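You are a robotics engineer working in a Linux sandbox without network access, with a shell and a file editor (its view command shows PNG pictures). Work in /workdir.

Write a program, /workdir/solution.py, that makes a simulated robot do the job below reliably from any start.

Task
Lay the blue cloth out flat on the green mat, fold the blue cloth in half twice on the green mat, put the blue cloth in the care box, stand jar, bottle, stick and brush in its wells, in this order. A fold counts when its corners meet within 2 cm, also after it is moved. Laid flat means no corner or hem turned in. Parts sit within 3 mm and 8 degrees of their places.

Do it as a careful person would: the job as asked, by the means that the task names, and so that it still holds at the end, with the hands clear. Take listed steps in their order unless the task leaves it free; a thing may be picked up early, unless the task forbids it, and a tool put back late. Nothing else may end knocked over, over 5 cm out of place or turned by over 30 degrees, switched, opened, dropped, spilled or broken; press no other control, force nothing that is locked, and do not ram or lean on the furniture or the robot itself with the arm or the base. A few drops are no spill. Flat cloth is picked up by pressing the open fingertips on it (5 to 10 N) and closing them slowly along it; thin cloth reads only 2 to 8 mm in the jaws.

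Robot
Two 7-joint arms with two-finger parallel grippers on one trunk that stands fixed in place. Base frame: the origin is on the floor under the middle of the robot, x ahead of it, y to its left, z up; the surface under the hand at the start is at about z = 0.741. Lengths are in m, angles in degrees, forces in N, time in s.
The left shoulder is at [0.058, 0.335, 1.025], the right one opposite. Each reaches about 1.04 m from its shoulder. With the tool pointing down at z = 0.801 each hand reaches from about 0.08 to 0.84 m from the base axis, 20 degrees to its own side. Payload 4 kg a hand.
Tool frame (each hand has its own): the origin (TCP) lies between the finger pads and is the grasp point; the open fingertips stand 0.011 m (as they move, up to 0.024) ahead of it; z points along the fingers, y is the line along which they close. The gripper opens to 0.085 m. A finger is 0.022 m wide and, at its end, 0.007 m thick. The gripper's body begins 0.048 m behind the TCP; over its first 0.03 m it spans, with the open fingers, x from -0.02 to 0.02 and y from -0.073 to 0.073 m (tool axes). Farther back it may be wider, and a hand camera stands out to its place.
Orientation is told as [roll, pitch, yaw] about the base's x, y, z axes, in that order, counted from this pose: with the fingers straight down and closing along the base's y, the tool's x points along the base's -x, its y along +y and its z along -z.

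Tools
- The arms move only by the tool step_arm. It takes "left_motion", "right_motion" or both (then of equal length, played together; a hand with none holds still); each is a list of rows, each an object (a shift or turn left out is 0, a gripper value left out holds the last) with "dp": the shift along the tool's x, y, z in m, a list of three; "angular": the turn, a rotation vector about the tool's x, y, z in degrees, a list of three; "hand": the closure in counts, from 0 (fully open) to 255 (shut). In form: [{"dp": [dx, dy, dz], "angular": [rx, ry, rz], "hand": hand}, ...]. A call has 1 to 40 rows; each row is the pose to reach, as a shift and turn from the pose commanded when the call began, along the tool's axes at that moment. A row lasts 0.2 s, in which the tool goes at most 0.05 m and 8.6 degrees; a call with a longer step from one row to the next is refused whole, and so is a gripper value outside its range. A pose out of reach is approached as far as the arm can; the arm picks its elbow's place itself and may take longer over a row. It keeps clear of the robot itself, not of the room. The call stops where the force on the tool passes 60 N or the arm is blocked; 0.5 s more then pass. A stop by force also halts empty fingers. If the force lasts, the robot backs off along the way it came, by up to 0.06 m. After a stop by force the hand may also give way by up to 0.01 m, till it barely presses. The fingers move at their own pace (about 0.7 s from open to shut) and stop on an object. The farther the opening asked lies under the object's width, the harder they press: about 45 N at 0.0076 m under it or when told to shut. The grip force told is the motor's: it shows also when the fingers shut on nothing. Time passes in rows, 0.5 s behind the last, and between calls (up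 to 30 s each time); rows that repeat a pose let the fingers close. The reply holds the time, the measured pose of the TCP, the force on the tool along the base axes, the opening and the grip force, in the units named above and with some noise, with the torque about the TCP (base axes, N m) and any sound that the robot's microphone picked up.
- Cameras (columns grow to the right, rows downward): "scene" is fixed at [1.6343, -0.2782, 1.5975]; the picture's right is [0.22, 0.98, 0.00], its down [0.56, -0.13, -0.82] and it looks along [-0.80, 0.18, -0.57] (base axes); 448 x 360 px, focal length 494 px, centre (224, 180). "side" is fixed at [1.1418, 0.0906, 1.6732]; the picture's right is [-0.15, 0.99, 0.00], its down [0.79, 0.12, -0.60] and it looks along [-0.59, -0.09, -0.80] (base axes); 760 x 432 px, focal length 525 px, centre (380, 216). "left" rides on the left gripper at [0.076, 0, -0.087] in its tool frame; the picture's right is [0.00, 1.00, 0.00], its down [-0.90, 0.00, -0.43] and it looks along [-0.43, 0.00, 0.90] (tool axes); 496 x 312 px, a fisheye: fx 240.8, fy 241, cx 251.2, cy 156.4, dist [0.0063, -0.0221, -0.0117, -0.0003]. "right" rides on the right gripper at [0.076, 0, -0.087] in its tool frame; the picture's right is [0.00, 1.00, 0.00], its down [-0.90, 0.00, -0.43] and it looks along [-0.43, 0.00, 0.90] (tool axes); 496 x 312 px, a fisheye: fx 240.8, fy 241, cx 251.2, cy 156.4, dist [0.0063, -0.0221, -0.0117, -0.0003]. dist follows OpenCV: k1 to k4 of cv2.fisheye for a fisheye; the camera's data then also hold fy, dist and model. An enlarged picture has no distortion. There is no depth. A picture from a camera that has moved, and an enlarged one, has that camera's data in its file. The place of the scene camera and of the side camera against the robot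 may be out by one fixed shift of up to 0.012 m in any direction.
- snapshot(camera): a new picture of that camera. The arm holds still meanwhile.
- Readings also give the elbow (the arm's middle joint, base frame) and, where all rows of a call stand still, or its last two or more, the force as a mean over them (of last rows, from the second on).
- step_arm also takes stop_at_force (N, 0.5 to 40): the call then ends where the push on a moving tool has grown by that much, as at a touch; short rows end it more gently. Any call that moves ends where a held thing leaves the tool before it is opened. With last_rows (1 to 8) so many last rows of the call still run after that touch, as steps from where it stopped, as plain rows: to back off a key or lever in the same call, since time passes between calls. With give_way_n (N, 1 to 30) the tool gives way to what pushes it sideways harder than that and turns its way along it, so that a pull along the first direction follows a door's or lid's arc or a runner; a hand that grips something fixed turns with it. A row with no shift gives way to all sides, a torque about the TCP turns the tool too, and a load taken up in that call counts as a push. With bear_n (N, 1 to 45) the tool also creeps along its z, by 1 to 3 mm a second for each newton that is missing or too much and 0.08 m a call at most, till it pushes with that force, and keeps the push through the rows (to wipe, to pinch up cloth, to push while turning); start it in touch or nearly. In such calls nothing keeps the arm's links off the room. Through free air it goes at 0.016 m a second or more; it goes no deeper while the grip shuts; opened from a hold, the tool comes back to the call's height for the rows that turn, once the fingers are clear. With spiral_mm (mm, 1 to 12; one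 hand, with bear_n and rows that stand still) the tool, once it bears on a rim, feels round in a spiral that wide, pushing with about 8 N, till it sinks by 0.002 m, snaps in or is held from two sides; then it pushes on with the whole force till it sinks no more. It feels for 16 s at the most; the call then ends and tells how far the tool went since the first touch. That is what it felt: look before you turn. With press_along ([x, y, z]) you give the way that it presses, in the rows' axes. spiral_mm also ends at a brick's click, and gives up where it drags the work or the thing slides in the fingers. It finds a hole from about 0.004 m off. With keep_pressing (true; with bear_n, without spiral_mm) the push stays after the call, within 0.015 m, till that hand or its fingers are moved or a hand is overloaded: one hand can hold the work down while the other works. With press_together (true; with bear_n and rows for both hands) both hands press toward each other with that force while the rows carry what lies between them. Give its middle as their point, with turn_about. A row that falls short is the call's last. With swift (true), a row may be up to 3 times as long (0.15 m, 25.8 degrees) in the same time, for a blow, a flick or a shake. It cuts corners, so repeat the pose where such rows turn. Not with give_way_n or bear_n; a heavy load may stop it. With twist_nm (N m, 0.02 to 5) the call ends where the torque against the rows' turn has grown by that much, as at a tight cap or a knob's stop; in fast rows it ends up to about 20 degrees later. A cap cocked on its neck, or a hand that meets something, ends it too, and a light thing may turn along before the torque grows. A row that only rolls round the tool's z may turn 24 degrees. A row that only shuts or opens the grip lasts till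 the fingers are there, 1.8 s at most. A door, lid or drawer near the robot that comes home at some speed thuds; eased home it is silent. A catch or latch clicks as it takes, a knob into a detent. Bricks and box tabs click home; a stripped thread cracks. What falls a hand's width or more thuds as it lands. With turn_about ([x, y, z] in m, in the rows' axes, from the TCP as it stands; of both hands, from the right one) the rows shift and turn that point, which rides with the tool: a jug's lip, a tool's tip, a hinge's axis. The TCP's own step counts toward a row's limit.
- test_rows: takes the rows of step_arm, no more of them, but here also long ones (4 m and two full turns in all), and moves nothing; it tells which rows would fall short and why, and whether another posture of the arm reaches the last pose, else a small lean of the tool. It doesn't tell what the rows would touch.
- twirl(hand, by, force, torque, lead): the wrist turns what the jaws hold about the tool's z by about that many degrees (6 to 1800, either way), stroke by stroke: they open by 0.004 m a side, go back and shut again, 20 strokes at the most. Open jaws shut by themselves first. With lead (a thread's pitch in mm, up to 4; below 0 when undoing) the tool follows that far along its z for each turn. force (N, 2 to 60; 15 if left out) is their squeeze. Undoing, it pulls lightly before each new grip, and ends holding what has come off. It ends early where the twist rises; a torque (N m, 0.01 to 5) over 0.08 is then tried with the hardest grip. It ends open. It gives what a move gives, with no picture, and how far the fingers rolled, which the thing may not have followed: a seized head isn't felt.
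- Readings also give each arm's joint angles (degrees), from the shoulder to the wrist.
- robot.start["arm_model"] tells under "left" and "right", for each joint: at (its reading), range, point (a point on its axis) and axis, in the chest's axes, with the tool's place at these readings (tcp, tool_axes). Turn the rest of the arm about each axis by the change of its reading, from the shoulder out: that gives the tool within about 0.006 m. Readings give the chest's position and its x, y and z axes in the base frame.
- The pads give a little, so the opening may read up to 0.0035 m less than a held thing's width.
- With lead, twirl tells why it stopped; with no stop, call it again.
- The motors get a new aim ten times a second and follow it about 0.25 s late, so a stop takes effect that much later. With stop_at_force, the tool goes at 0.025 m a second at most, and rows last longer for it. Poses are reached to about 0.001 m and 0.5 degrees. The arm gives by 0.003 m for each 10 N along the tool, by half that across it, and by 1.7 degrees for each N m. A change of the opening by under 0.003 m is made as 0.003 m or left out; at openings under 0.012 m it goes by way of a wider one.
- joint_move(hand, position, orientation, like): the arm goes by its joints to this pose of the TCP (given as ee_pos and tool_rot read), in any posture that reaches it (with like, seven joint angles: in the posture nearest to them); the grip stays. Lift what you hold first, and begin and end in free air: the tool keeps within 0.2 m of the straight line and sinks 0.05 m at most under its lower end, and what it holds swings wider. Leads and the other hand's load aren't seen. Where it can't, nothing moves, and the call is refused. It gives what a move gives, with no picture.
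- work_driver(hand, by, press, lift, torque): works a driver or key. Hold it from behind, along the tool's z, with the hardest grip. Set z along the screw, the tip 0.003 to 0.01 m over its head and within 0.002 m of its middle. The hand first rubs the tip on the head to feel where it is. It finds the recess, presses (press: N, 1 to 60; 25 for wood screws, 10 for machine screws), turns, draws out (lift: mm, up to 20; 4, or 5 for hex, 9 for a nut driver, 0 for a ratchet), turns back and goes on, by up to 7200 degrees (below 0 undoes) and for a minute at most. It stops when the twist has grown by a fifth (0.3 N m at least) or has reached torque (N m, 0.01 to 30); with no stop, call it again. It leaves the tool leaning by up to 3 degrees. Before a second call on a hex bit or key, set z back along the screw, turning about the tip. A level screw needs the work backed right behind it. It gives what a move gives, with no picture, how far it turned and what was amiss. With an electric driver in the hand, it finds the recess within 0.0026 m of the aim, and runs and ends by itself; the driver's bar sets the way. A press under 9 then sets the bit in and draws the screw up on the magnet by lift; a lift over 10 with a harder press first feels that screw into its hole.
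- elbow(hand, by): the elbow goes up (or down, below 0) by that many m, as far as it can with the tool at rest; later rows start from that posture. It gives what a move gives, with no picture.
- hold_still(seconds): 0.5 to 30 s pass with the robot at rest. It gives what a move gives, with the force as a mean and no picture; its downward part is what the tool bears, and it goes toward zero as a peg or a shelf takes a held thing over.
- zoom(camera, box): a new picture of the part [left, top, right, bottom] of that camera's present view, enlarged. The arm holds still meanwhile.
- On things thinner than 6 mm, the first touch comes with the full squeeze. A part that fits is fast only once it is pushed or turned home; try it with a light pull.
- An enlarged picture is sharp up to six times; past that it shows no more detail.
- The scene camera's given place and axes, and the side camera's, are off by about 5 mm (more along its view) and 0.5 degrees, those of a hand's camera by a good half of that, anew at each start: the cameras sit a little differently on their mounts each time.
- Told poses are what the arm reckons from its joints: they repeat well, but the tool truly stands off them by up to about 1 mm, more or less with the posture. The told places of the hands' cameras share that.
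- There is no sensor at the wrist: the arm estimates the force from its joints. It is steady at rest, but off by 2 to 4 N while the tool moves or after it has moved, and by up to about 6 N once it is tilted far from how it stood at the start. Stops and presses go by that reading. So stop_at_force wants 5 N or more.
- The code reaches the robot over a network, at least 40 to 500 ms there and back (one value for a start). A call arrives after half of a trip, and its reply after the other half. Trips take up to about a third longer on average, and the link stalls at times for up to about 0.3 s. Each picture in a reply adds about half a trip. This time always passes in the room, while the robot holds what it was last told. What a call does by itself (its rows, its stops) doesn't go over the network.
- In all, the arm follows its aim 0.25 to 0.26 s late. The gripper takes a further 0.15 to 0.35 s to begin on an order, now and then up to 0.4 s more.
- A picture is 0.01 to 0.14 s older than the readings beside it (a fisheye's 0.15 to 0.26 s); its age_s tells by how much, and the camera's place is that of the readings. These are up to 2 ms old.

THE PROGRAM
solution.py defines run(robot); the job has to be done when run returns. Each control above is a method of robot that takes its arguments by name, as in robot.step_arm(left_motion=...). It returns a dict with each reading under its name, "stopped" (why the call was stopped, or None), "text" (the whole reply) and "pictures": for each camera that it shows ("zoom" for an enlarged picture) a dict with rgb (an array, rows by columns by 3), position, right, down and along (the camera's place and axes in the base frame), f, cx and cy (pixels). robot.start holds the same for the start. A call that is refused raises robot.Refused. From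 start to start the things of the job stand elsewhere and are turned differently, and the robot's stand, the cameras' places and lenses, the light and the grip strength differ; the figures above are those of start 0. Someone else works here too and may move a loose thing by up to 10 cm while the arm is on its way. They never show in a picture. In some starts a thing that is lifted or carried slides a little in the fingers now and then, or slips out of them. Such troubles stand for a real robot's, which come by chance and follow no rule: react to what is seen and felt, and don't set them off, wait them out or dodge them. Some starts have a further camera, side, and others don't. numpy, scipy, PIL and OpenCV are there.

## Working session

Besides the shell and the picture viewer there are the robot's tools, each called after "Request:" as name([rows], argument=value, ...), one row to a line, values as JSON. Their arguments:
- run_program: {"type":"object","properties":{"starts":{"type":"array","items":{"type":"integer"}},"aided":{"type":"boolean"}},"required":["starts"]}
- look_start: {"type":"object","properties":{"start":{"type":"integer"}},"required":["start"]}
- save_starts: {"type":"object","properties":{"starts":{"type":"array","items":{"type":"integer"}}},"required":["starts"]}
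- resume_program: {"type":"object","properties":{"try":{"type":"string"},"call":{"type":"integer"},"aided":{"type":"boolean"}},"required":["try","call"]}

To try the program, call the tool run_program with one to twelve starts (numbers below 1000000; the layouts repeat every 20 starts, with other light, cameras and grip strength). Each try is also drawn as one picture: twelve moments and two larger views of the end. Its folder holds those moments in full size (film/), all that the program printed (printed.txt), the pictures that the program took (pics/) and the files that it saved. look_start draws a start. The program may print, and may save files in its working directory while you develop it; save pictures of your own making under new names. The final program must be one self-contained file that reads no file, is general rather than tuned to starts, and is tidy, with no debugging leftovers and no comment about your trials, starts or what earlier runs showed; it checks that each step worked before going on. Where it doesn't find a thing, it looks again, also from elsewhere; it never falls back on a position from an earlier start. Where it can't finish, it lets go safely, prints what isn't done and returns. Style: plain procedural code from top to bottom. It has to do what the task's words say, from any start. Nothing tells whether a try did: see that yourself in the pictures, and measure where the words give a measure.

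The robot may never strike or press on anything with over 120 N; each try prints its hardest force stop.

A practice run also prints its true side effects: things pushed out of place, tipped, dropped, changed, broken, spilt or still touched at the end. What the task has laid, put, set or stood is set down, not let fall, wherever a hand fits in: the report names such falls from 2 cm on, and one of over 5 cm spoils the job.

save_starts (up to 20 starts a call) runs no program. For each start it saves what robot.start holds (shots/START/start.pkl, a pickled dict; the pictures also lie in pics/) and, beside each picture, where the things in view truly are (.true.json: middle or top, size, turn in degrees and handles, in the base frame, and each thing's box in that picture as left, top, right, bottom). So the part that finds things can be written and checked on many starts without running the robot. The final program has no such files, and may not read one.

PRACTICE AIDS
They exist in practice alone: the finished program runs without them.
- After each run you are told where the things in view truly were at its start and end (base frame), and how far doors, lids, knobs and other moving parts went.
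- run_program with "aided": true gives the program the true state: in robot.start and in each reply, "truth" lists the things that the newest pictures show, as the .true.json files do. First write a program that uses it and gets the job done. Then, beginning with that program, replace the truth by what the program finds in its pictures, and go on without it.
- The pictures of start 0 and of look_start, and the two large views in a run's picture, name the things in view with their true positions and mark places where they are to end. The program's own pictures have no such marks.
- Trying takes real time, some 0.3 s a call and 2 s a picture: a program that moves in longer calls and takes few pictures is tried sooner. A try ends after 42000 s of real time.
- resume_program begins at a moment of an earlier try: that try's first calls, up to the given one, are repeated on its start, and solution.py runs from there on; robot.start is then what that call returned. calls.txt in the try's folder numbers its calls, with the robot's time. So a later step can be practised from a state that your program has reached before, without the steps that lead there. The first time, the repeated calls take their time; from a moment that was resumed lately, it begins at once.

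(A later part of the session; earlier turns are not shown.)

View /workdir/tmp/t.png

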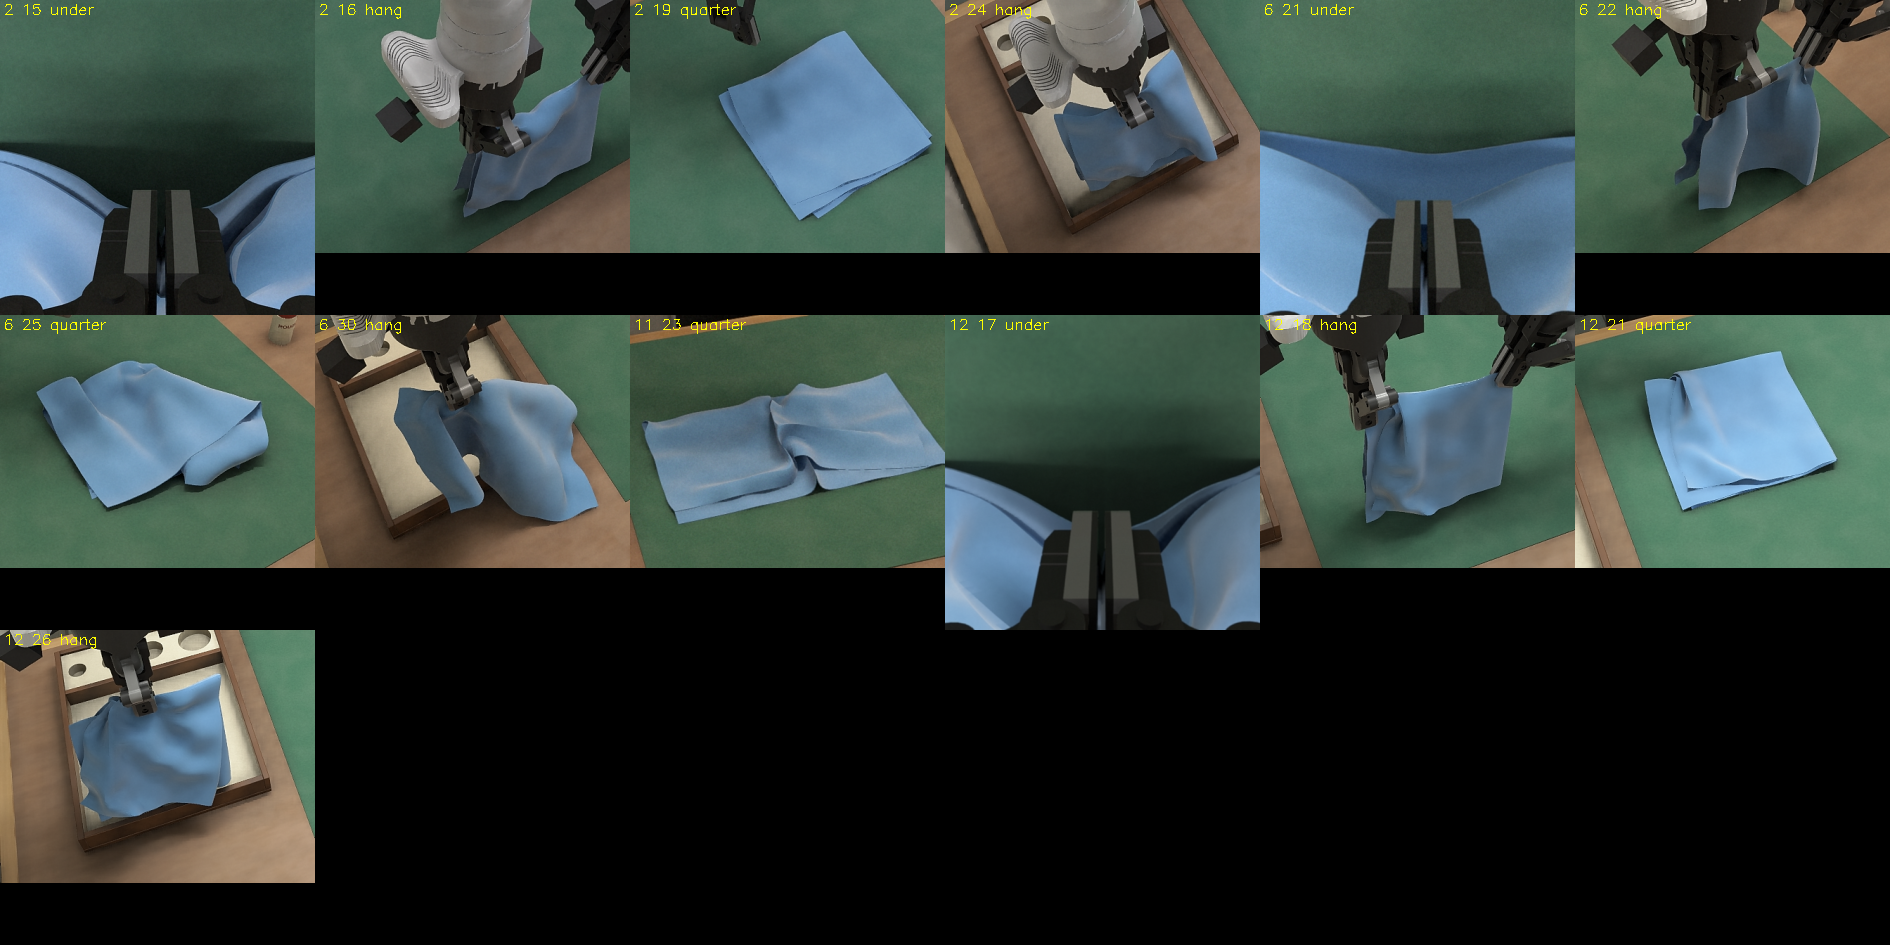

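```bash
cd /workdir; for s in 20 24 25 26 30; do echo == $s; cut -c1-120 runs/029_start$s/notes.txt | grep -v "taut\|pinch" | head -17 | tail -14; done; grep "shake_out\|stroke_out\|knead\|press\|let_go\|carry" runs/029_start28/steps.txt | awk '$2>96 && $2<120' | cut -c1-260;  grep "shake_out\|stroke_out\|knead\|press\|let_go\|carry" runs/029_start25/steps.txt | awk '$2>90 && $2<112' | cut -c1-260; head -30 runs/029_start27/steps.txt | cut -c1-150
```

```text
== 20
45.4 haul
70.8 cloth (0.64, [184, 292, 222, 231, 347, 283]) sides [241, 182, 300, 330] gaps [1, 7, 3, 36] slack 135
70.8 hem [0.7162, -0.0407] [0.4988, -0.127] 1.0 neat False 0
112.0 cloth (0.53, [250, 262, 139, 143, 348, 300]) sides [317, 194, 205, 252] gaps [20, 3, 11, 1] slack 122
112.0 hem [0.6516, 0.1345] [0.6701, -0.1044] 1.0 neat True 0
153.5 cloth (0.4, [289, 281, 85, 57, 324, 301]) sides [332, 110, 232, 187] gaps [13, 6, 9, 5] slack 211
153.5 hem [0.6165, 0.1251] [0.5806, -0.1139] -1.0 neat True 0
197.8 cloth (0.94, [317, 424, 280, 294, 403, 280]) sides [307, 299, 314, 313] gaps [7, 2, 3, 25] slack 21
197.8 hem [0.4707, 0.1376] [0.4646, -0.1403] -1.0 neat True 0
243.9 cloth (0.95, [317, 431, 292, 290, 423, 310]) sides [303, 304, 314, 317] gaps [8, 4, 1, 16] slack 17
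243.9 stretch 7 [[0.7311, 0.1472], [0.4357, 0.1527]] 0.0174
272.0 cloth (0.94, [316, 435, 284, 301, 418, 306]) sides [312, 310, 293, 316] gaps [3, 2, 2, 8] slack 28
272.0 stretch 13 [[0.7175, -0.1644], [0.4365, -0.1194]] 0.0282
299.5 cloth (0.92, [313, 409, 286, 291, 428, 294]) sides [303, 310, 297, 306] gaps [3, 7, 13, 4] slack 29
== 24
50.7 hem [0.6503, 0.0953] [0.7335, -0.1723] 1.0 neat True 0
91.0 cloth (0.8, [266, 409, 313, 303, 398, 255]) sides [246, 309, 261, 314] gaps [2, 2, 2, 6] slack 68
91.0 hem [0.4735, 0.0683] [0.4698, -0.2157] -1.0 neat True 0
136.0 cloth (0.97, [299, 442, 318, 310, 434, 313]) sides [312, 299, 316, 317] gaps [4, 5, 1, 4] slack 17
136.0 stretch 6 [[0.723, 0.0789], [0.426, 0.0728]] 0.017
164.3 cloth (0.95, [302, 423, 314, 309, 442, 297]) sides [313, 305, 296, 316] gaps [7, 11, 3, 2] slack 18
164.3 stretch 13 [[0.7338, -0.2389], [0.4422, -0.2135]] 0.0179
195.8 cloth (0.93, [297, 431, 312, 295, 424, 306]) sides [295, 301, 308, 312] gaps [4, 12, 10, 4] slack 28
195.8 stretch 7 [[0.7639, 0.0747], [0.4815, 0.0749]] 0.0275
224.3 cloth (0.89, [305, 413, 293, 294, 426, 295]) sides [304, 282, 285, 319] gaps [13, 12, 8, 2] slack 33
224.3 hem [0.5747, 0.0778] [0.527, -0.1793] -1.0 neat True 0
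251.2 cloth (0.88, [295, 418, 303, 299, 412, 277]) sides [306, 291, 271, 320] gaps [10, 20, 11, 3] slack 50
251.2 stretch 13 [[0.7643, -0.2388], [0.509, -0.1899]] 0.0501
281.0 cloth (0.87, [295, 433, 285, 305, 400, 293]) sides [325, 294, 273, 293] gaps [11, 6, 15, 1] slack 41
== 25
37.3 hem [0.5826, 0.0622] [0.6138, -0.2178] 1.0 neat True 0
73.9 cloth (0.78, [253, 404, 310, 303, 386, 246]) sides [248, 312, 257, 313] gaps [10, 0, 6, 8] slack 69
73.9 hem [0.4185, 0.0683] [0.4171, -0.2144] -1.0 neat True 0
115.0 cloth (0.89, [288, 427, 301, 309, 420, 299]) sides [274, 317, 283, 312] gaps [6, 2, 4, 8] slack 43
115.0 stretch 7 [[0.6592, 0.0697], [0.387, 0.0787]] 0.0426
144.3 cloth (0.9, [300, 405, 303, 296, 437, 293]) sides [316, 297, 267, 320] gaps [15, 13, 3, 2] slack 45
144.3 stretch 13 [[0.6359, -0.2414], [0.3747, -0.1944]] 0.0447
170.8 cloth (0.96, [290, 420, 315, 309, 440, 304]) sides [304, 301, 321, 313] gaps [6, 12, 7, 7] slack 24
170.8 stretch 6 [[0.4339, 0.0985], [0.3541, -0.1844]] 0.0204
192.4 cloth (0.9, [275, 436, 310, 307, 410, 305]) sides [281, 283, 317, 311] gaps [3, 2, 3, 13] slack 30
192.4 stretch 8 [[0.6976, -0.0127], [0.42, 0.059]] 0.0233
221.4 cloth (0.93, [302, 413, 305, 296, 440, 303]) sides [313, 298, 306, 306] gaps [6, 13, 6, 2] slack 15
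221.4 stretch 0 [[0.7541, 0.0105], [0.616, -0.2538]] 0.0117
249.7 cloth (0.94, [284, 419, 310, 306, 435, 308]) sides [283, 305, 319, 321] gaps [10, 11, 7, 5] slack 40
== 26
39.4 hem [0.5945, 0.0814] [0.6913, -0.1763] 1.0 neat True 0
77.3 cloth (0.81, [265, 406, 313, 298, 395, 254]) sides [251, 310, 256, 314] gaps [8, 2, 3, 1] slack 64
77.3 hem [0.4656, 0.079] [0.4567, -0.2056] -1.0 neat True 0
120.0 cloth (0.97, [313, 448, 317, 310, 427, 299]) sides [311, 317, 300, 315] gaps [7, 3, 3, 4] slack 18
120.0 stretch 13 [[0.7178, -0.2558], [0.4202, -0.2331]] 0.0181
145.0 cloth (0.96, [301, 446, 314, 310, 421, 301]) sides [299, 305, 315, 317] gaps [8, 2, 6, 6] slack 17
145.0 stretch 7 [[0.7296, 0.0504], [0.4358, 0.0621]] 0.017
169.7 cloth (0.95, [297, 421, 307, 307, 429, 291]) sides [307, 302, 303, 318] gaps [12, 16, 9, 2] slack 20
169.7 stretch 6 [[0.5008, 0.0725], [0.4515, -0.2164]] 0.0169
191.8 cloth (0.93, [293, 443, 310, 305, 418, 309]) sides [295, 299, 313, 307] gaps [4, 3, 1, 6] slack 18
191.8 stretch 8 [[0.7794, -0.0139], [0.491, 0.0583]] 0.0127
218.3 cloth (0.92, [308, 419, 313, 272, 428, 307]) sides [303, 315, 305, 284] gaps [7, 14, 3, 1] slack 32
218.3 hem [0.5646, 0.092] [0.4682, -0.1673] -1.0 neat True 0
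263.7 cloth (0.9, [281, 434, 299, 312, 418, 314]) sides [317, 267, 302, 300] gaps [6, 4, 12, 6] slack 43
== 30
46.1 hem [0.7602, 0.0635] [0.8496, -0.157] 1.0 neat False 0
86.9 cloth (0.26, [41, 274, 123, 249, 89, 180]) sides [419, 191, 296, 760] gaps [481, 64, 16, 32] slack 294
86.9 hem [0.6866, 0.0079] [0.6785, -0.2187] -1.0 neat True 1
135.0 cloth (0.73, [205, 367, 316, 305, 360, 176]) sides [240, 298, 233, 317] gaps [6, 7, 6, 6] slack 77
135.0 hem [0.7203, 0.0529] [0.7032, -0.2315] 1.0 neat True 0
164.1 cloth (0.74, [184, 362, 305, 306, 359, 197]) sides [303, 226, 312, 249] gaps [2, 4, 7, 8] slack 94
164.1 hem [0.5652, 0.0514] [0.5522, -0.2249] -1.0 neat True 1
210.6 cloth (0.82, [213, 380, 308, 312, 373, 215]) sides [308, 264, 317, 261] gaps [4, 7, 2, 2] slack 56
210.6 stretch 6 [[0.759, 0.0753], [0.5025, 0.0756]] 0.0557
210.6 stretch 0 [[0.7605, -0.2267], [0.5041, -0.2392]] 0.0554
257.1 cloth (0.85, [208, 408, 314, 307, 372, 272]) sides [324, 138, 353, 313] gaps [3, 14, 3, 22] slack 197
257.1 stretch 3 [[0.7791, -0.0616], [0.5811, -0.0853]] 0.1261
257.1 hem [0.7277, 0.0661] [0.7541, -0.2124] 1.0 neat True 0
281.9 cloth (0.85, [208, 408, 314, 307, 372, 272]) sides [321, 151, 348, 315] gaps [3, 13, 2, 25] slack 182
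46 97.9 step_arm shake_out/swing L[0.4791, 0.0126, 0.9852] 0.002 R[0.48, -0.2723, 0.9849] 0.002 e-0.2319 None [[0.469, 0.027, 0.948], [0.582, 0.01, 0.742], [0.579, -0.294, 0.742], [0.472, -0.288, 0.947]]
47 101.7 step_arm shake_out/carry L[0.7508, 0.0186, 1.0534] 0.002 R[0.7534, -0.2708, 1.0545] 0.002 e-0.2549 None [[0.762, 0.026, 1.012], [0.757, 0.015, 0.769], [0.752, -0.291, 0.77], [0.754, -0.286, 1.015]]
48 106.3 step_arm lay/carry L[0.4391, 0.0145, 0.8082] 0.002 R[0.4396, -0.2712, 0.8091] 0.002 e-0.1871 None [[0.421, 0.029, 0.774], [0.693, 0.014, 0.742], [0.69, -0.291, 0.742], [0.423, -0.287, 0.775]]
49 109.2 step_arm stroke_out/carry L[0.4577, 0.0056, 0.7695] 0.002 R[0.4572, -0.2636, 0.7705] 0.0023 e-0.252 None [[0.449, 0.019, 0.742], [0.693, 0.014, 0.742], [0.69, -0.291, 0.742], [0.448, -0.278, 0.742]]
50 110.4 step_arm press/bear L[0.4581, 0.0052, 0.7677] 0.002 R[0.4568, -0.2637, 0.7708] 0.002 e-0.2518 None [[0.449, 0.019, 0.742], [0.693, 0.014, 0.742], [0.69, -0.291, 0.742], [0.448, -0.278, 0.742]]
51 114.9 step_arm knead/bear L[0.396, 0.0152, 0.7563] 0.0553 R[0.3904, -0.2749, 0.7605] 0.0528 e-0.3359 None [[0.377, 0.029, 0.742], [0.644, 0.045, 0.742], [0.683, -0.26, 0.742], [0.371, -0.29, 0.742]]
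52 117.4 step_arm let_go/lift L[0.3939, 0.0169, 0.8219] 0.0501 R[0.3929, -0.2752, 0.8301] 0.0501 e-0.2037 None [[0.372, 0.029, 0.742], [0.64, 0.047, 0.742], [0.681, -0.258, 0.742], [0.372, -0.287, 0.742]]
43 92.1 step_arm shake_out/swing L[0.4806, 0.0607, 0.9851] 0.0025 R[0.4802, -0.2203, 0.9856] 0.0025 e-0.209 None [[0.473, 0.078, 0.947], [0.579, 0.056, 0.742], [0.57, -0.251, 0.742], [0.466, -0.227, 0.945]]
44 96.0 step_arm shake_out/carry L[0.752, 0.0645, 1.0539] 0.0025 R[0.7537, -0.2216, 1.055] 0.0025 e-0.2259 None [[0.755, 0.077, 1.014], [0.759, 0.057, 0.767], [0.729, -0.247, 0.784], [0.753, -0.227, 1.011]]
45 100.7 step_arm lay/carry L[0.4407, 0.0606, 0.8093] 0.0025 R[0.4405, -0.2207, 0.8105] 0.0025 e-0.1589 None [[0.427, 0.078, 0.773], [0.694, 0.05, 0.742], [0.669, -0.257, 0.742], [0.419, -0.227, 0.772]]
46 103.7 step_arm stroke_out/carry L[0.4577, 0.0531, 0.7695] 0.0025 R[0.4567, -0.2133, 0.7694] 0.0025 e-0.189 None [[0.448, 0.069, 0.742], [0.694, 0.05, 0.742], [0.669, -0.257, 0.742], [0.442, -0.218, 0.746]]
47 104.9 step_arm press/bear L[0.4581, 0.0527, 0.7683] 0.0025 R[0.4572, -0.2131, 0.769] 0.0025 e-0.188 None [[0.448, 0.069, 0.742], [0.694, 0.05, 0.742], [0.669, -0.257, 0.742], [0.443, -0.218, 0.749]]
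48 108.9 step_arm knead/bear L[0.3987, 0.0625, 0.7569] 0.0527 R[0.3908, -0.2239, 0.7595] 0.0512 e-0.2652 None [[0.38, 0.079, 0.742], [0.666, 0.068, 0.742], [0.664, -0.241, 0.742], [0.367, -0.229, 0.742]]
49 110.0 step_arm let_go/lift L[0.3936, 0.064, 0.7857] 0.0488 R[0.3921, -0.2239, 0.793] 0.0493 e-0.1991 stopped in row 3 (left hand): the held thing left  [[0.373, 0.077, 0.742], [0.661, 0.071, 0.742], [0.661, -0.238, 0.742], [0.362, -0.224, 0.742]]
50 111.2 step_arm let_go/lift L[0.3986, 0.0627, 0.8268] 0.0488 R[0.3911, -0.2231, 0.8298] 0.0493 e-0.18 None [[0.373, 0.077, 0.742], [0.661, 0.071, 0.742], [0.661, -0.238, 0.742], [0.362, -0.224, 0.742]]
1 2.9 elbow survey_mat/raise_elbows L[0.4597, 0.2895, 1.059] 0.0851 R[0.536, -0.0909, 1.0235] 0.0851 e-0.297 None [[0.593, 0.257, 0.741], [0.676, 0.22
2 4.2 elbow survey_mat/raise_elbows L[0.4597, 0.2895, 1.0589] 0.0851 R[0.536, -0.091, 1.0236] 0.0851 e-0.286 None [[0.593, 0.257, 0.741], [0.676, 0.22
3 5.7 elbow survey_mat/raise_elbows L[0.4597, 0.2895, 1.0589] 0.0851 R[0.536, -0.0908, 1.0236] 0.0851 e-0.2651 None [[0.593, 0.257, 0.741], [0.676, 0.
4 9.0 step_arm run/survey_mat L[0.5503, 0.1267, 1.0446] 0.0851 R[0.5498, -0.2143, 1.0452] 0.0851 e-0.28 None [[0.593, 0.257, 0.741], [0.676, 0.227, 0.
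7 12.8 step_arm run/survey_mat L[0.4399, 0.1555, 0.8951] 0.0851 R[0.4396, -0.2441, 0.8952] 0.0851 e-0.1879 None [[0.593, 0.257, 0.741], [0.676, 0.227,
10 16.5 step_arm run/survey_mat L[0.57, 0.126, 1.0653] 0.0851 R[0.5693, -0.2138, 1.0651] 0.0851 e-0.1309 None [[0.593, 0.257, 0.741], [0.676, 0.227, 0
13 19.0 elbow look_at_cloth/raise_elbows L[0.5699, 0.1259, 1.0652] 0.0851 R[0.5692, -0.2138, 1.0651] 0.0851 e-0.1309 None [[0.593, 0.257, 0.741], [0.6
14 21.8 elbow look_at_cloth/raise_elbows L[0.5698, 0.1259, 1.0652] 0.0851 R[0.5698, -0.2136, 1.0651] 0.0851 e-0.2502 None [[0.593, 0.257, 0.741], [0.6
15 22.9 elbow look_at_cloth/raise_elbows L[0.5699, 0.1259, 1.0651] 0.0851 R[0.5697, -0.2136, 1.0648] 0.0851 e-0.2502 None [[0.593, 0.257, 0.741], [0.6
16 25.9 step_arm spread_cloth/look_at_cloth L[0.6705, 0.2531, 1.112] 0.0851 R[0.4351, -0.4295, 1.064] 0.0851 e-0.332 None [[0.593, 0.257, 0.741], [0.6
18 27.7 step_arm spread_cloth/haul L[0.6705, 0.2531, 1.1121] 0.0851 R[0.4354, -0.4292, 1.0639] 0.0851 e-0.3312 None [[0.593, 0.257, 0.741], [0.676, 0.
19 30.3 elbow land/raise_elbows L[0.6706, 0.2529, 1.1122] 0.0851 R[0.4355, -0.4292, 1.0639] 0.0851 e-0.3312 None [[0.593, 0.257, 0.741], [0.676, 0.227
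20 32.5 step_arm haul/land L[0.698, 0.183, 0.8084] 0.0 R[0.4364, -0.4288, 1.063] 0.0851 e-0.3309 None [[0.593, 0.257, 0.741], [0.676, 0.227, 0.74], [0
21 33.6 elbow land/raise_elbows L[0.6982, 0.1838, 0.8088] 0.0 R[0.4364, -0.4289, 1.063] 0.0851 e-0.3309 None [[0.593, 0.257, 0.741], [0.676, 0.227, 0.
22 34.7 elbow land/raise_elbows L[0.6982, 0.1838, 0.8087] 0.0 R[0.4363, -0.4289, 1.063] 0.0851 e-0.3309 None [[0.593, 0.257, 0.741], [0.676, 0.227, 0.
23 36.0 step_arm haul/land L[0.6981, 0.1831, 0.7697] 0.0 R[0.4363, -0.4289, 1.063] 0.0851 e-0.3309 None [[0.593, 0.257, 0.741], [0.676, 0.227, 0.74], 
24 37.5 step_arm press/bear L[0.6988, 0.1831, 0.7651] 0.0 R[0.4362, -0.4289, 1.0631] 0.0851 e-0.3309 None [[0.593, 0.257, 0.741], [0.676, 0.227, 0.74]
25 39.9 step_arm slide/bear L[0.6509, 0.0914, 0.7667] 0.0 R[0.4361, -0.429, 1.0631] 0.0851 e-0.3309 None [[0.596, 0.261, 0.741], [0.677, 0.228, 0.74],
26 41.2 step_arm spread_cloth/let_go L[0.6497, 0.0897, 0.7706] 0.0 R[0.4361, -0.429, 1.0631] 0.0851 e-0.3309 None [[0.597, 0.262, 0.741], [0.677, 0.22
27 42.9 step_arm let_go/set_grip L[0.6498, 0.0898, 0.7708] 0.0299 R[0.4361, -0.4289, 1.0631] 0.0851 e-0.3309 None [[0.597, 0.262, 0.741], [0.677, 0.22
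28 43.9 step_arm let_go/lift L[0.6498, 0.0898, 0.7708] 0.0299 R[0.4361, -0.429, 1.0631] 0.0851 e-0.3309 None [[0.597, 0.262, 0.741], [0.677, 0.228, 0.
29 44.9 elbow look_at_cloth/raise_elbows L[0.6499, 0.0898, 0.7708] 0.0299 R[0.4361, -0.429, 1.0631] 0.0851 e-0.3309 None [[0.597, 0.262, 0.741], [0.67
30 46.0 elbow look_at_cloth/raise_elbows L[0.6499, 0.0898, 0.7708] 0.0299 R[0.4361, -0.429, 1.0631] 0.0851 e-0.3309 None [[0.597, 0.262, 0.741], [0.67
31 47.7 step_arm spread_cloth/look_at_cloth L[0.651, 0.0925, 0.8031] 0.0851 R[0.4361, -0.4289, 1.0631] 0.0851 e-0.3309 None [[0.597, 0.262, 0.741], [0
34 49.9 elbow look_at_cloth/raise_elbows L[0.6509, 0.0925, 0.803] 0.0851 R[0.4361, -0.429, 1.0631] 0.0851 e-0.3309 None [[0.597, 0.262, 0.741], [0.677
35 51.0 elbow look_at_cloth/raise_elbows L[0.6509, 0.0925, 0.8029] 0.0851 R[0.4361, -0.4289, 1.0631] 0.0851 e-0.3309 None [[0.597, 0.262, 0.741], [0.6
36 51.9 step_arm spread_cloth/look_at_cloth L[0.6523, 0.0945, 0.8228] 0.0851 R[0.4361, -0.4289, 1.0631] 0.0851 e-0.3309 None [[0.597, 0.262, 0.741], [
39 54.1 elbow look_at_cloth/raise_elbows L[0.6522, 0.0943, 0.8228] 0.0851 R[0.4361, -0.4289, 1.0631] 0.0851 e-0.3309 None [[0.597, 0.262, 0.741], [0.6
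40 55.2 elbow look_at_cloth/raise_elbows L[0.6522, 0.0943, 0.8228] 0.0851 R[0.4361, -0.429, 1.0631] 0.0851 e-0.3309 None [[0.597, 0.262, 0.741], [0.67
41 56.1 step_arm spread_cloth/look_at_cloth L[0.6526, 0.0952, 0.8361] 0.0851 R[0.4361, -0.429, 1.0631] 0.0851 e-0.3309 None [[0.597, 0.262, 0.741], [0
```

```bash
cd /workdir; wc -l src/*.py; cat src/a_base.py src/b_survey.py
```

```text
  358 src/a_base.py
   93 src/b_survey.py
  133 src/c_outline.py
  186 src/d_handle.py
  137 src/e_spread.py
  125 src/f_fold.py
  162 src/g_discs.py
   81 src/h_box.py
  249 src/i_things.py
 1524 total
"""Spread a cloth on the mat, fold it twice, put it in the care box and stand four things in the box's wells.

A pose is [x, y, z, heading, lean x, lean y]: the place of the shut fingertips, the direction in which the
hand's camera stands out, and the way the fingers point off the vertical, in degrees.
"""
import cv2
import numpy as np
from scipy import ndimage
from scipy.optimize import least_squares
from scipy.spatial.transform import Rotation

LEFT, RIGHT = 'left', 'right'
HANDS = (LEFT, RIGHT)
SIGN = {LEFT: 1, RIGHT: -1}
DOWN = np.diag([-1.0, 1.0, -1.0])
FULL = 0.085                                # widest opening
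TIP = 0.024                                 # shut fingertips ahead of the TCP
WRIST = 0.334                               # wrist behind the fingertips
NEAREST, FARTHEST = 0.31, 0.712             # wrist from the shoulder
CAMERA = np.array([0.076, 0.0, -0.087])     # hand camera in the tool frame
SIGHT = np.array([-0.233, 0.0, 0.972])      # middle of the part of its view that the fingers leave free
BULK = np.array([[0, 0, 0.005, 0.03], [0, 0.04, -0.05, 0.035], [0, -0.04, -0.05, 0.035], [*CAMERA, 0.035],
                 [0, 0, -0.12, 0.05], [0, 0, -0.2, 0.06], [0, 0, -0.31, 0.09]])     # balls that hold a hand

state = {}


class Trouble(Exception):
    """The job cannot go on."""


# ---------------------------------------------------------------- geometry

def unit(degrees):
    return np.array([np.cos(np.radians(degrees)), np.sin(np.radians(degrees))])


def angle(v):
    return np.degrees(np.arctan2(v[1], v[0]))


def wrap(degrees):
    return (degrees + 180) % 360 - 180


def norm(v):
    return np.linalg.norm(v, axis=-1)


def along(v):
    return v / max(norm(v), 1e-9)


def square_to(v):
    """The vector turned left by a right angle."""
    return np.array([-v[1], v[0]])


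def above(xy, height=0.0):
    return np.array([xy[0], xy[1], state['table'] + height])


def shifted(q, *delta):
    return q + np.r_[delta, np.zeros(6 - len(delta))]


def tilt(lean):
    return Rotation.from_rotvec([lean[1], -lean[0], 0], degrees=True).as_matrix()


def frame(q):
    return tilt(q[4:]) @ Rotation.from_euler('z', q[3] + 180, degrees=True).as_matrix() @ DOWN


def backed(q, distance):
    return shifted(q, *(-distance * frame(q)[:, 2]))


def other_than(hand):
    return LEFT if hand == RIGHT else RIGHT


def shoulder(hand):
    return state['chest'] + [0.058, 0.335 * SIGN[hand], 0]


def bearing(hand, p):
    return angle(np.asarray(p)[:2] - shoulder(hand)[:2])


def stretch(hand, q):
    return norm(backed(q, WRIST)[:3] - shoulder(hand))


def make_pose(hand, tip, heading, lean=(0, 0)):
    """The pose, with its heading counted the way the wrist can turn."""
    out = bearing(hand, tip)
    return np.array([*tip, out + wrap(heading - out), *lean], float)


def reaching(hand, tip, heading, lean=(0, 0)):
    """The pose, leaning toward or away from the shoulder as far as the arm's reach asks."""
    q = make_pose(hand, tip, heading, lean)
    out = unit(bearing(hand, tip))
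    for _ in range(70):
        if within_reach(hand, q):
            break
        q[4:] += out if stretch(hand, q) >= FARTHEST else -out
    return q


def raised(hand, q, height):
    return np.r_[q[:2], q[2] + height, q[3], reaching(hand, q[:3] + [0, 0, height], q[3], q[4:])[4:]]


def within_reach(hand, q):
    return NEAREST < stretch(hand, q) < FARTHEST


def apart(poses):
    """Whether both hands can be at these poses at once."""
    if any(q is None for q in poses.values()):
        return False
    left, right = (backed(poses[hand], TIP)[:3] + BULK[:, :3] @ frame(poses[hand]).T for hand in HANDS)
    room = norm(left[:, None] - right) - BULK[:, 3] - BULK[:, 3:]
    return room.min() > 0.02 and abs(wrap(angle(left[0] - right[0]) - 90)) < 108


# ---------------------------------------------------------------- motion

def call(name, **arguments):
    reply = getattr(state['robot'], name)(**arguments)
    if 'left_ee_pos' in reply:
        state['now'] = reply
    return reply


def reading(hand, name):
    return state['now'][f'{hand}_{name}']


def tool(hand):
    axes = Rotation.from_euler('xyz', reading(hand, 'tool_rot'), degrees=True).as_matrix() @ DOWN
    return np.array(reading(hand, 'ee_pos'), float), axes


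def pose(hand):
    tcp, axes = tool(hand)
    z = axes[:, 2]
    lean = along(z[:2]) * np.degrees(np.arctan2(norm(z[:2]), -z[2]))
    rough = bearing(hand, tcp) - SIGN[hand] * (8 + reading(hand, 'joint angles')[6])
    heading = rough + wrap(angle(tilt(lean).T @ axes[:, 0]) - rough)
    return np.array([*(tcp + TIP * z), heading, *lean])


def counts(width):
    return int(np.clip(round(255 * (1 - width / FULL)), 0, 255))


def tips_ahead(width):
    """How far the fingertips stand ahead of the TCP at this opening."""
    return np.interp(width, [0, 0.03, 0.05, 0.07, FULL], [TIP, 0.0232, 0.0208, 0.0163, 0.011])


def step(paths, widths=None, **options):
    """One call of step_arm; paths and widths give each hand's poses and openings row by row."""
    for hand, path in paths.items():
        tcp, axes = tool(hand)
        rows = []
        for i, q in enumerate(path):
            turn = Rotation.from_matrix(axes.T @ frame(q)).as_rotvec(degrees=True)
            rows.append({'dp': (axes.T @ (backed(q, TIP)[:3] - tcp)).tolist(), 'angular': turn.tolist()})
            if widths and hand in widths:
                rows[-1]['hand'] = counts(widths[hand][i])
        options[hand + '_motion'] = rows
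    return call('step_arm', **options)


def move(ways, speed=0.22, spin=40, grip=None, settle=0, **options):
    """Take the hands through their lists of poses together; tells whether they got to the end."""
    ways = {hand: np.vstack([pose(hand), *way]) for hand, way in ways.items()}
    legs = [np.diff(way, axis=0) for way in ways.values()]
    times = np.max([np.maximum(norm(leg[:, :3]) / speed, norm(leg[:, 3:]) / spin) for leg in legs], axis=0)
    marks = np.r_[0, np.cumsum(np.maximum(times, 1e-3))]
    count = int(np.ceil(marks[-1] / 0.2)) + 1
    pace = np.ones(count)
    pace[[0, -1]] = 0.5
    clock = np.r_[np.cumsum(pace) / pace.sum(), np.ones(settle)] * marks[-1]
    paths = {hand: np.array([np.interp(clock, marks, column) for column in way.T]).T for hand, way in ways.items()}
    if speed > 0.22 or spin > 40:
        options['swift'] = True
    for done in range(0, len(clock), 40):
        part = {hand: path[done:done + 40] for hand, path in paths.items()}
        reply = step(part, {hand: [width] * 40 for hand, width in (grip or {}).items()}, **options)
        peek(reply)
        if reply['stopped'] and 'left the tool' in reply['stopped']:
            gaps = sum(norm((path - pose(hand)) * [1, 1, 1, 0.004, 0.004, 0.004]) for hand, path in part.items())
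            rest = {hand: path[min(done + np.argmin(gaps) + 1, len(path) - 1):] for hand, path in paths.items()}
            return move(rest, speed, spin, grip, **options)
        if reply['stopped'] or any('out of reach' in key for key in reply):
            return False
    return True


def go(hand, *way, grip=None, **options):
    return move({hand: way}, grip=None if grip is None else {hand: grip}, **options)


def swivel(hand):
    """How far the elbow has swung outward from its highest place."""
    line = along(backed(pose(hand), WRIST)[:3] - shoulder(hand))
    side, elbow = along(np.cross([0, 0, 1], line)), reading(hand, 'elbow') - shoulder(hand)
    return SIGN[hand] * angle([elbow @ np.cross(line, side), elbow @ side])


def raise_elbows(hands):
    """Turning a hand swings its elbow; keep both clear of each other, and the right one of the wall."""
    for hand in 2 * list(hands):
        if not -40 < swivel(hand) < (16 if hand == RIGHT else 40):
            call('elbow', hand=hand, by=0.3)


def travel(goals, grip=None, settle=0, height=0.16):
    """Brisk move through free air, at least so high above the table on the way."""
    if RIGHT in goals and goals[RIGHT][1] < state['mat'][1] - 0.22 and goals[RIGHT][3] > pose(RIGHT)[3] + 35:
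        travel({**goals, RIGHT: reaching(RIGHT, above(state['mat'] - 0.12, 0.18), goals[RIGHT][3])}, grip)
    raise_elbows(goals)
    ways = {}
    for hand, goal in goals.items():
        start = pose(hand)
        far = norm(goal[:2] - start[:2]) > 0.03 or abs(goal[3] - start[3]) > 15
        lifts = [max(0, state['table'] + height - q[2]) if far else 0 for q in (start, goal)]
        ways[hand] = [raised(hand, start, lifts[0]), raised(hand, goal, lifts[1]), goal]
    return move(ways, speed=0.33, spin=80, grip=grip, settle=settle)


def lift(hands, height, speed=0.12, **options):
    return move({hand: [raised(hand, pose(hand), height)] for hand in hands}, speed=speed, **options)


def set_grip(hands, width):
    step({hand: [pose(hand)] for hand in hands}, {hand: [width] for hand in hands})


def rest_pose(hand):
    """Beside the work and above everything on the table."""
    if hand == LEFT:
        return reaching(LEFT, above([0.44, 0.42], 0.3), 0, (10, 0))
    return reaching(RIGHT, above([0.44, state['mat'][1] - 0.38], 0.3), np.clip(pose(RIGHT)[3], -90, 0), (10, 0))


def holding(hand):
    return reading(hand, 'grip_width') > 0.0002


# ---------------------------------------------------------------- cameras

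def project(pic, points):
    d = np.asarray(points, float) - pic['position']
    x, y, z = d @ pic['right'], d @ pic['down'], d @ pic['along']
    if pic.get('model') == 'fisheye':
        r = np.hypot(x, y) + 1e-12
        theta = np.arctan2(r, z)
        scale = np.where(theta < 1.2, theta * np.polyval([*pic['dist'][::-1], 1], theta ** 2), 1e3) / r
    else:
        scale = 1 / np.maximum(z, 1e-4)
    return np.stack([pic['cx'] + pic['f'] * x * scale, pic['cy'] + pic.get('fy', pic['f']) * y * scale], -1)


def colours(pic, points):
    """The colours in which a two-dimensional array of points shows; black outside the picture."""
    uv = project(pic, points).astype(np.float32)
    return cv2.remap(pic['rgb'], uv[..., 0], uv[..., 1], cv2.INTER_LINEAR).astype(np.float32)


def grid(centre, half, pitch):
    """Square array of places round a centre; rows run along x and columns along y."""
    ticks = np.arange(-round(half / pitch), round(half / pitch) + 1) * pitch
    return np.stack(np.meshgrid(centre[0] + ticks, centre[1] + ticks, indexing='ij'), -1)


def plan(pic, places, height=0.0):
    """The picture as it falls on the level plane so high above the table."""
    return colours(pic, np.dstack([places, np.full(places.shape[:2], state['table'] + height)]))


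def corrected(pic, error):
    """A hand camera's picture with the error of its mount (shift and turn, in tool axes) taken out."""
    axes = pic['axes']
    turn = Rotation.from_rotvec(axes @ error[3:]).as_matrix()
    return {**pic, 'position': pic['position'] + axes @ error[:3],
            **{name: turn @ pic[name] for name in ('right', 'down', 'along')}}


def without_fingers(pic, tcp, width):
    """The picture with the hand's own fingers blacked out."""
    rgb, end = pic['rgb'].copy(), tips_ahead(width) + 0.001
    for side in (-1, 1):
        points = [[x * half, side * y, z] for x in (-1, 1) for half, y, z in (
            (0.012, width / 2 - 0.001, end), (0.012, width / 2 + 0.009, end), (0.015, width / 2 + 0.022, end - 0.04),
            (0.02, width / 4, -0.06), (0.02, 0.075, -0.06))]
        corners = project(pic, tcp + points @ pic['axes'].T)
        cv2.fillConvexPoly(rgb, cv2.convexHull(corners.astype(np.int32)), (0, 0, 0))
    return {**pic, 'rgb': rgb}


def hand_picture(hand, pic):
    tcp, axes = tool(hand)
    pic = {**pic, 'axes': axes, 'rgb': (pic['rgb'] * state['balance'][hand]).astype(np.float32)}
    return without_fingers(corrected(pic, state['mount'][hand]), tcp, reading(hand, 'grip_width'))


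def snapshot(camera):
    pic = call('snapshot', camera=camera)['pictures'][camera]
    return hand_picture(camera, pic) if camera in HANDS else pic


def close_up(hand, target, radius):
    """Enlarged picture from a hand's camera of the ball round the target."""
    tcp, axes = tool(hand)
    lens = {**state['lens'][hand], 'position': tcp + axes @ CAMERA, 'right': axes @ [0, 1, 0],
            'down': axes @ [-0.902, 0, -0.431], 'along': axes @ [-0.431, 0, 0.902]}
    rows, columns = lens['rgb'].shape[:2]
    half = min(lens['f'] * np.arctan(radius / norm(target - lens['position'])), rows / 2)
    u, v = np.clip(project(lens, target), half, [columns - half, rows - half])
    box = [int(u - half), int(v - half), int(u + half), int(v + half)]
    return hand_picture(hand, call('zoom', camera=hand, box=box)['pictures']['zoom'])


def look_pose(hand, target, distance, heading=None, slant=(0, 0)):
    """Pose from which the hand's camera looks down on the target, at no more slant than asked or needed."""
    out = bearing(hand, target)
    heading = out if heading is None else heading
    q = make_pose(hand, target, heading, 13.5 * unit(heading) + slant)
    for _ in range(50):
        q[:3] = target - frame(q) @ (CAMERA + SIGHT * distance - [0, 0, TIP])
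        if within_reach(hand, q):
            break
        q[4:] += unit(out) if stretch(hand, q) >= FARTHEST else -unit(out)
    return q


def green(rgb):
    r, g, b = np.moveaxis(rgb + 1, -1, 0)
    return (g > 1.15 * r) & (g > 1.06 * b) & (g > 25)


def blue(rgb):
    r, g, b = np.moveaxis(cv2.GaussianBlur(rgb, (0, 0), 0.8) + 1, -1, 0)
    return (b > 1.25 * r) & (b > 1.03 * g) & (b > 45)


def largest(mask):
    labels, count = ndimage.label(ndimage.binary_opening(mask, iterations=2))
    if count == 0:
        return labels > 0
    return ndimage.binary_fill_holes(labels == 1 + np.argmax(np.bincount(labels.ravel())[1:]))


# ---------------------------------------------------------------- the mat and the cameras' mounts

MAT_GREEN = np.array([86, 124, 99])         # the hand cameras' colours are scaled to show the mat so


def begin(robot):
    state.update(robot=robot, now=robot.start, table=0.741, chest=np.array(robot.start['chest position']),
                 lens={hand: robot.start['pictures'][hand] for hand in HANDS},
                 mount={hand: np.zeros(6) for hand in HANDS}, balance={hand: 1 for hand in HANDS},
                 mat=np.zeros(2), things={}, done=[])


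def find_mat(pics):
    """Middle, turn and half side of the mat, from whatever the pictures show of it."""
    places = grid([0.6, 0], 0.7, 0.004)
    mask = largest(np.any([green(plan(pic, places)) for pic in pics], axis=0))
    if mask.sum() * 0.004 ** 2 < 0.08:
        return None
    middle, sides, turn = cv2.minAreaRect(places[mask].astype(np.float32))
    return np.array([*middle, (turn + 45) % 90 - 45, np.mean(sides) / 2])


def mat_edges(pic, mat, margin):
    """Rays to the points where the picture shows the mat's green next to bare wood, and the side of each."""
    rays, sides = [], []
    offsets = np.linspace(-margin, margin, 49)
    for side in (-1, 0, 1):
        out = unit(mat[2] + 90 * side)
        line = mat[:2] + out * mat[3] + np.outer(np.linspace(-0.93, 0.93, 60) * mat[3], square_to(out))
        strips = plan(pic, line[:, None] + offsets[:, None] * out)
        inner, outer = strips[:, :8].mean(1), strips[:, -8:].mean(1)
        step_colour = inner - outer
        share = np.einsum('ijk,ik->ij', strips - outer[:, None], step_colour) / (norm(step_colour) ** 2 + 1)[:, None]
        good = green(inner) & (outer[:, 0] > 1.1 * outer[:, 1]) & (outer[:, 1] > outer[:, 2]) & (outer[:, 0] > 50)
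        good &= np.abs(np.diff(ndimage.uniform_filter1d(share, 5, axis=1), axis=1)).sum(1) < 1.6
        edge = line + np.outer((np.clip(share, 0, 1).mean(1) * 2 - 1) * margin, out)
        rays += [above(p) - pic['position'] for p in edge[good]]
        sides += [side] * int(good.sum())
    return np.reshape(rays, (-1, 3)), np.array(sides, int)


def fit_mounts(views, mat):
    """Find the mat and the errors of the hand cameras' mounts that make all views of its edges agree."""
    spread = np.r_[[0.003] * 3, [0.006] * 3]
    x = np.r_[mat, state['table'], np.zeros(12)]
    for margin in (0.02, 0.01):
        seen = []
        for hand, pic in views:
            error = x[5:11] if hand == LEFT else x[11:]
            rays, sides = mat_edges(corrected(pic, error), x[:4], margin)
            seen.append((hand, pic, Rotation.from_rotvec(-pic['axes'] @ error[3:]).apply(rays), sides))

        def misfit(x):
            parts = [(x[5:] / np.tile(spread, 2)), [(x[4] - state['table']) / 0.002]]
            for hand, pic, rays, sides in seen:
                error = x[5:11] if hand == LEFT else x[11:]
                eye = pic['position'] + pic['axes'] @ error[:3]
                rays = Rotation.from_rotvec(pic['axes'] @ error[3:]).apply(rays)
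                points = eye[:2] + rays[:, :2] * ((x[4] - eye[2]) / rays[:, 2:])
                off = np.sum((points - x[:2]) * unit(x[2] + 90 * sides).T, 1) - x[3]
                parts.append(0.6 * np.arcsinh(off / (0.0004 + 0.002 * norm(rays))))
            return np.concatenate(parts)

        if sum(len(sides) for *_, sides in seen) < 150:
            return None
        x = least_squares(misfit, x, x_scale=np.r_[0.003, 0.003, 0.3, 0.003, 0.003, spread, spread]).x
    return x


def survey_mat():
    """Find the mat, then look at it from three sides with each hand to learn how their cameras sit."""
    pics = list(state['now']['pictures'].values())
    mat = find_mat([state['now']['pictures']['scene']])
    if mat is None:
        travel({hand: rest_pose(hand) for hand in HANDS}, settle=1)
        mat = find_mat(pics + [snapshot(camera) for camera in ('scene', *HANDS)])
    if mat is None:
        raise Trouble('the mat was not found')
    state['mat'], views = mat[:2], []
    for heading, ahead, aside, height in ((-90, -0.06, 0.17, 0.28), (0, -0.17, 0.2, 0.13), (90, -0.04, 0.17, 0.3)):
        travel({hand: reaching(hand, above(mat[:2] + [ahead, aside * SIGN[hand]], height), heading * SIGN[hand])
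                for hand in HANDS}, settle=2, height=0.13)
        views += [(hand, snapshot(hand)) for hand in HANDS]
    mat = find_mat([pic for _, pic in views])
    fit = None if mat is None else fit_mounts(views, mat)
    if fit is None:
        raise Trouble("the mat's edges were not seen")
    state.update({'mat': fit[:2], 'mat size': fit[3], 'table': fit[4], 'mount': {LEFT: fit[5:11], RIGHT: fit[11:]}})

    for hand in HANDS:
        seen = np.vstack([pic['rgb'][green(pic['rgb'])] for camera, pic in views if camera == hand])
        state['balance'][hand] = MAT_GREEN / np.median(seen, axis=0)
```

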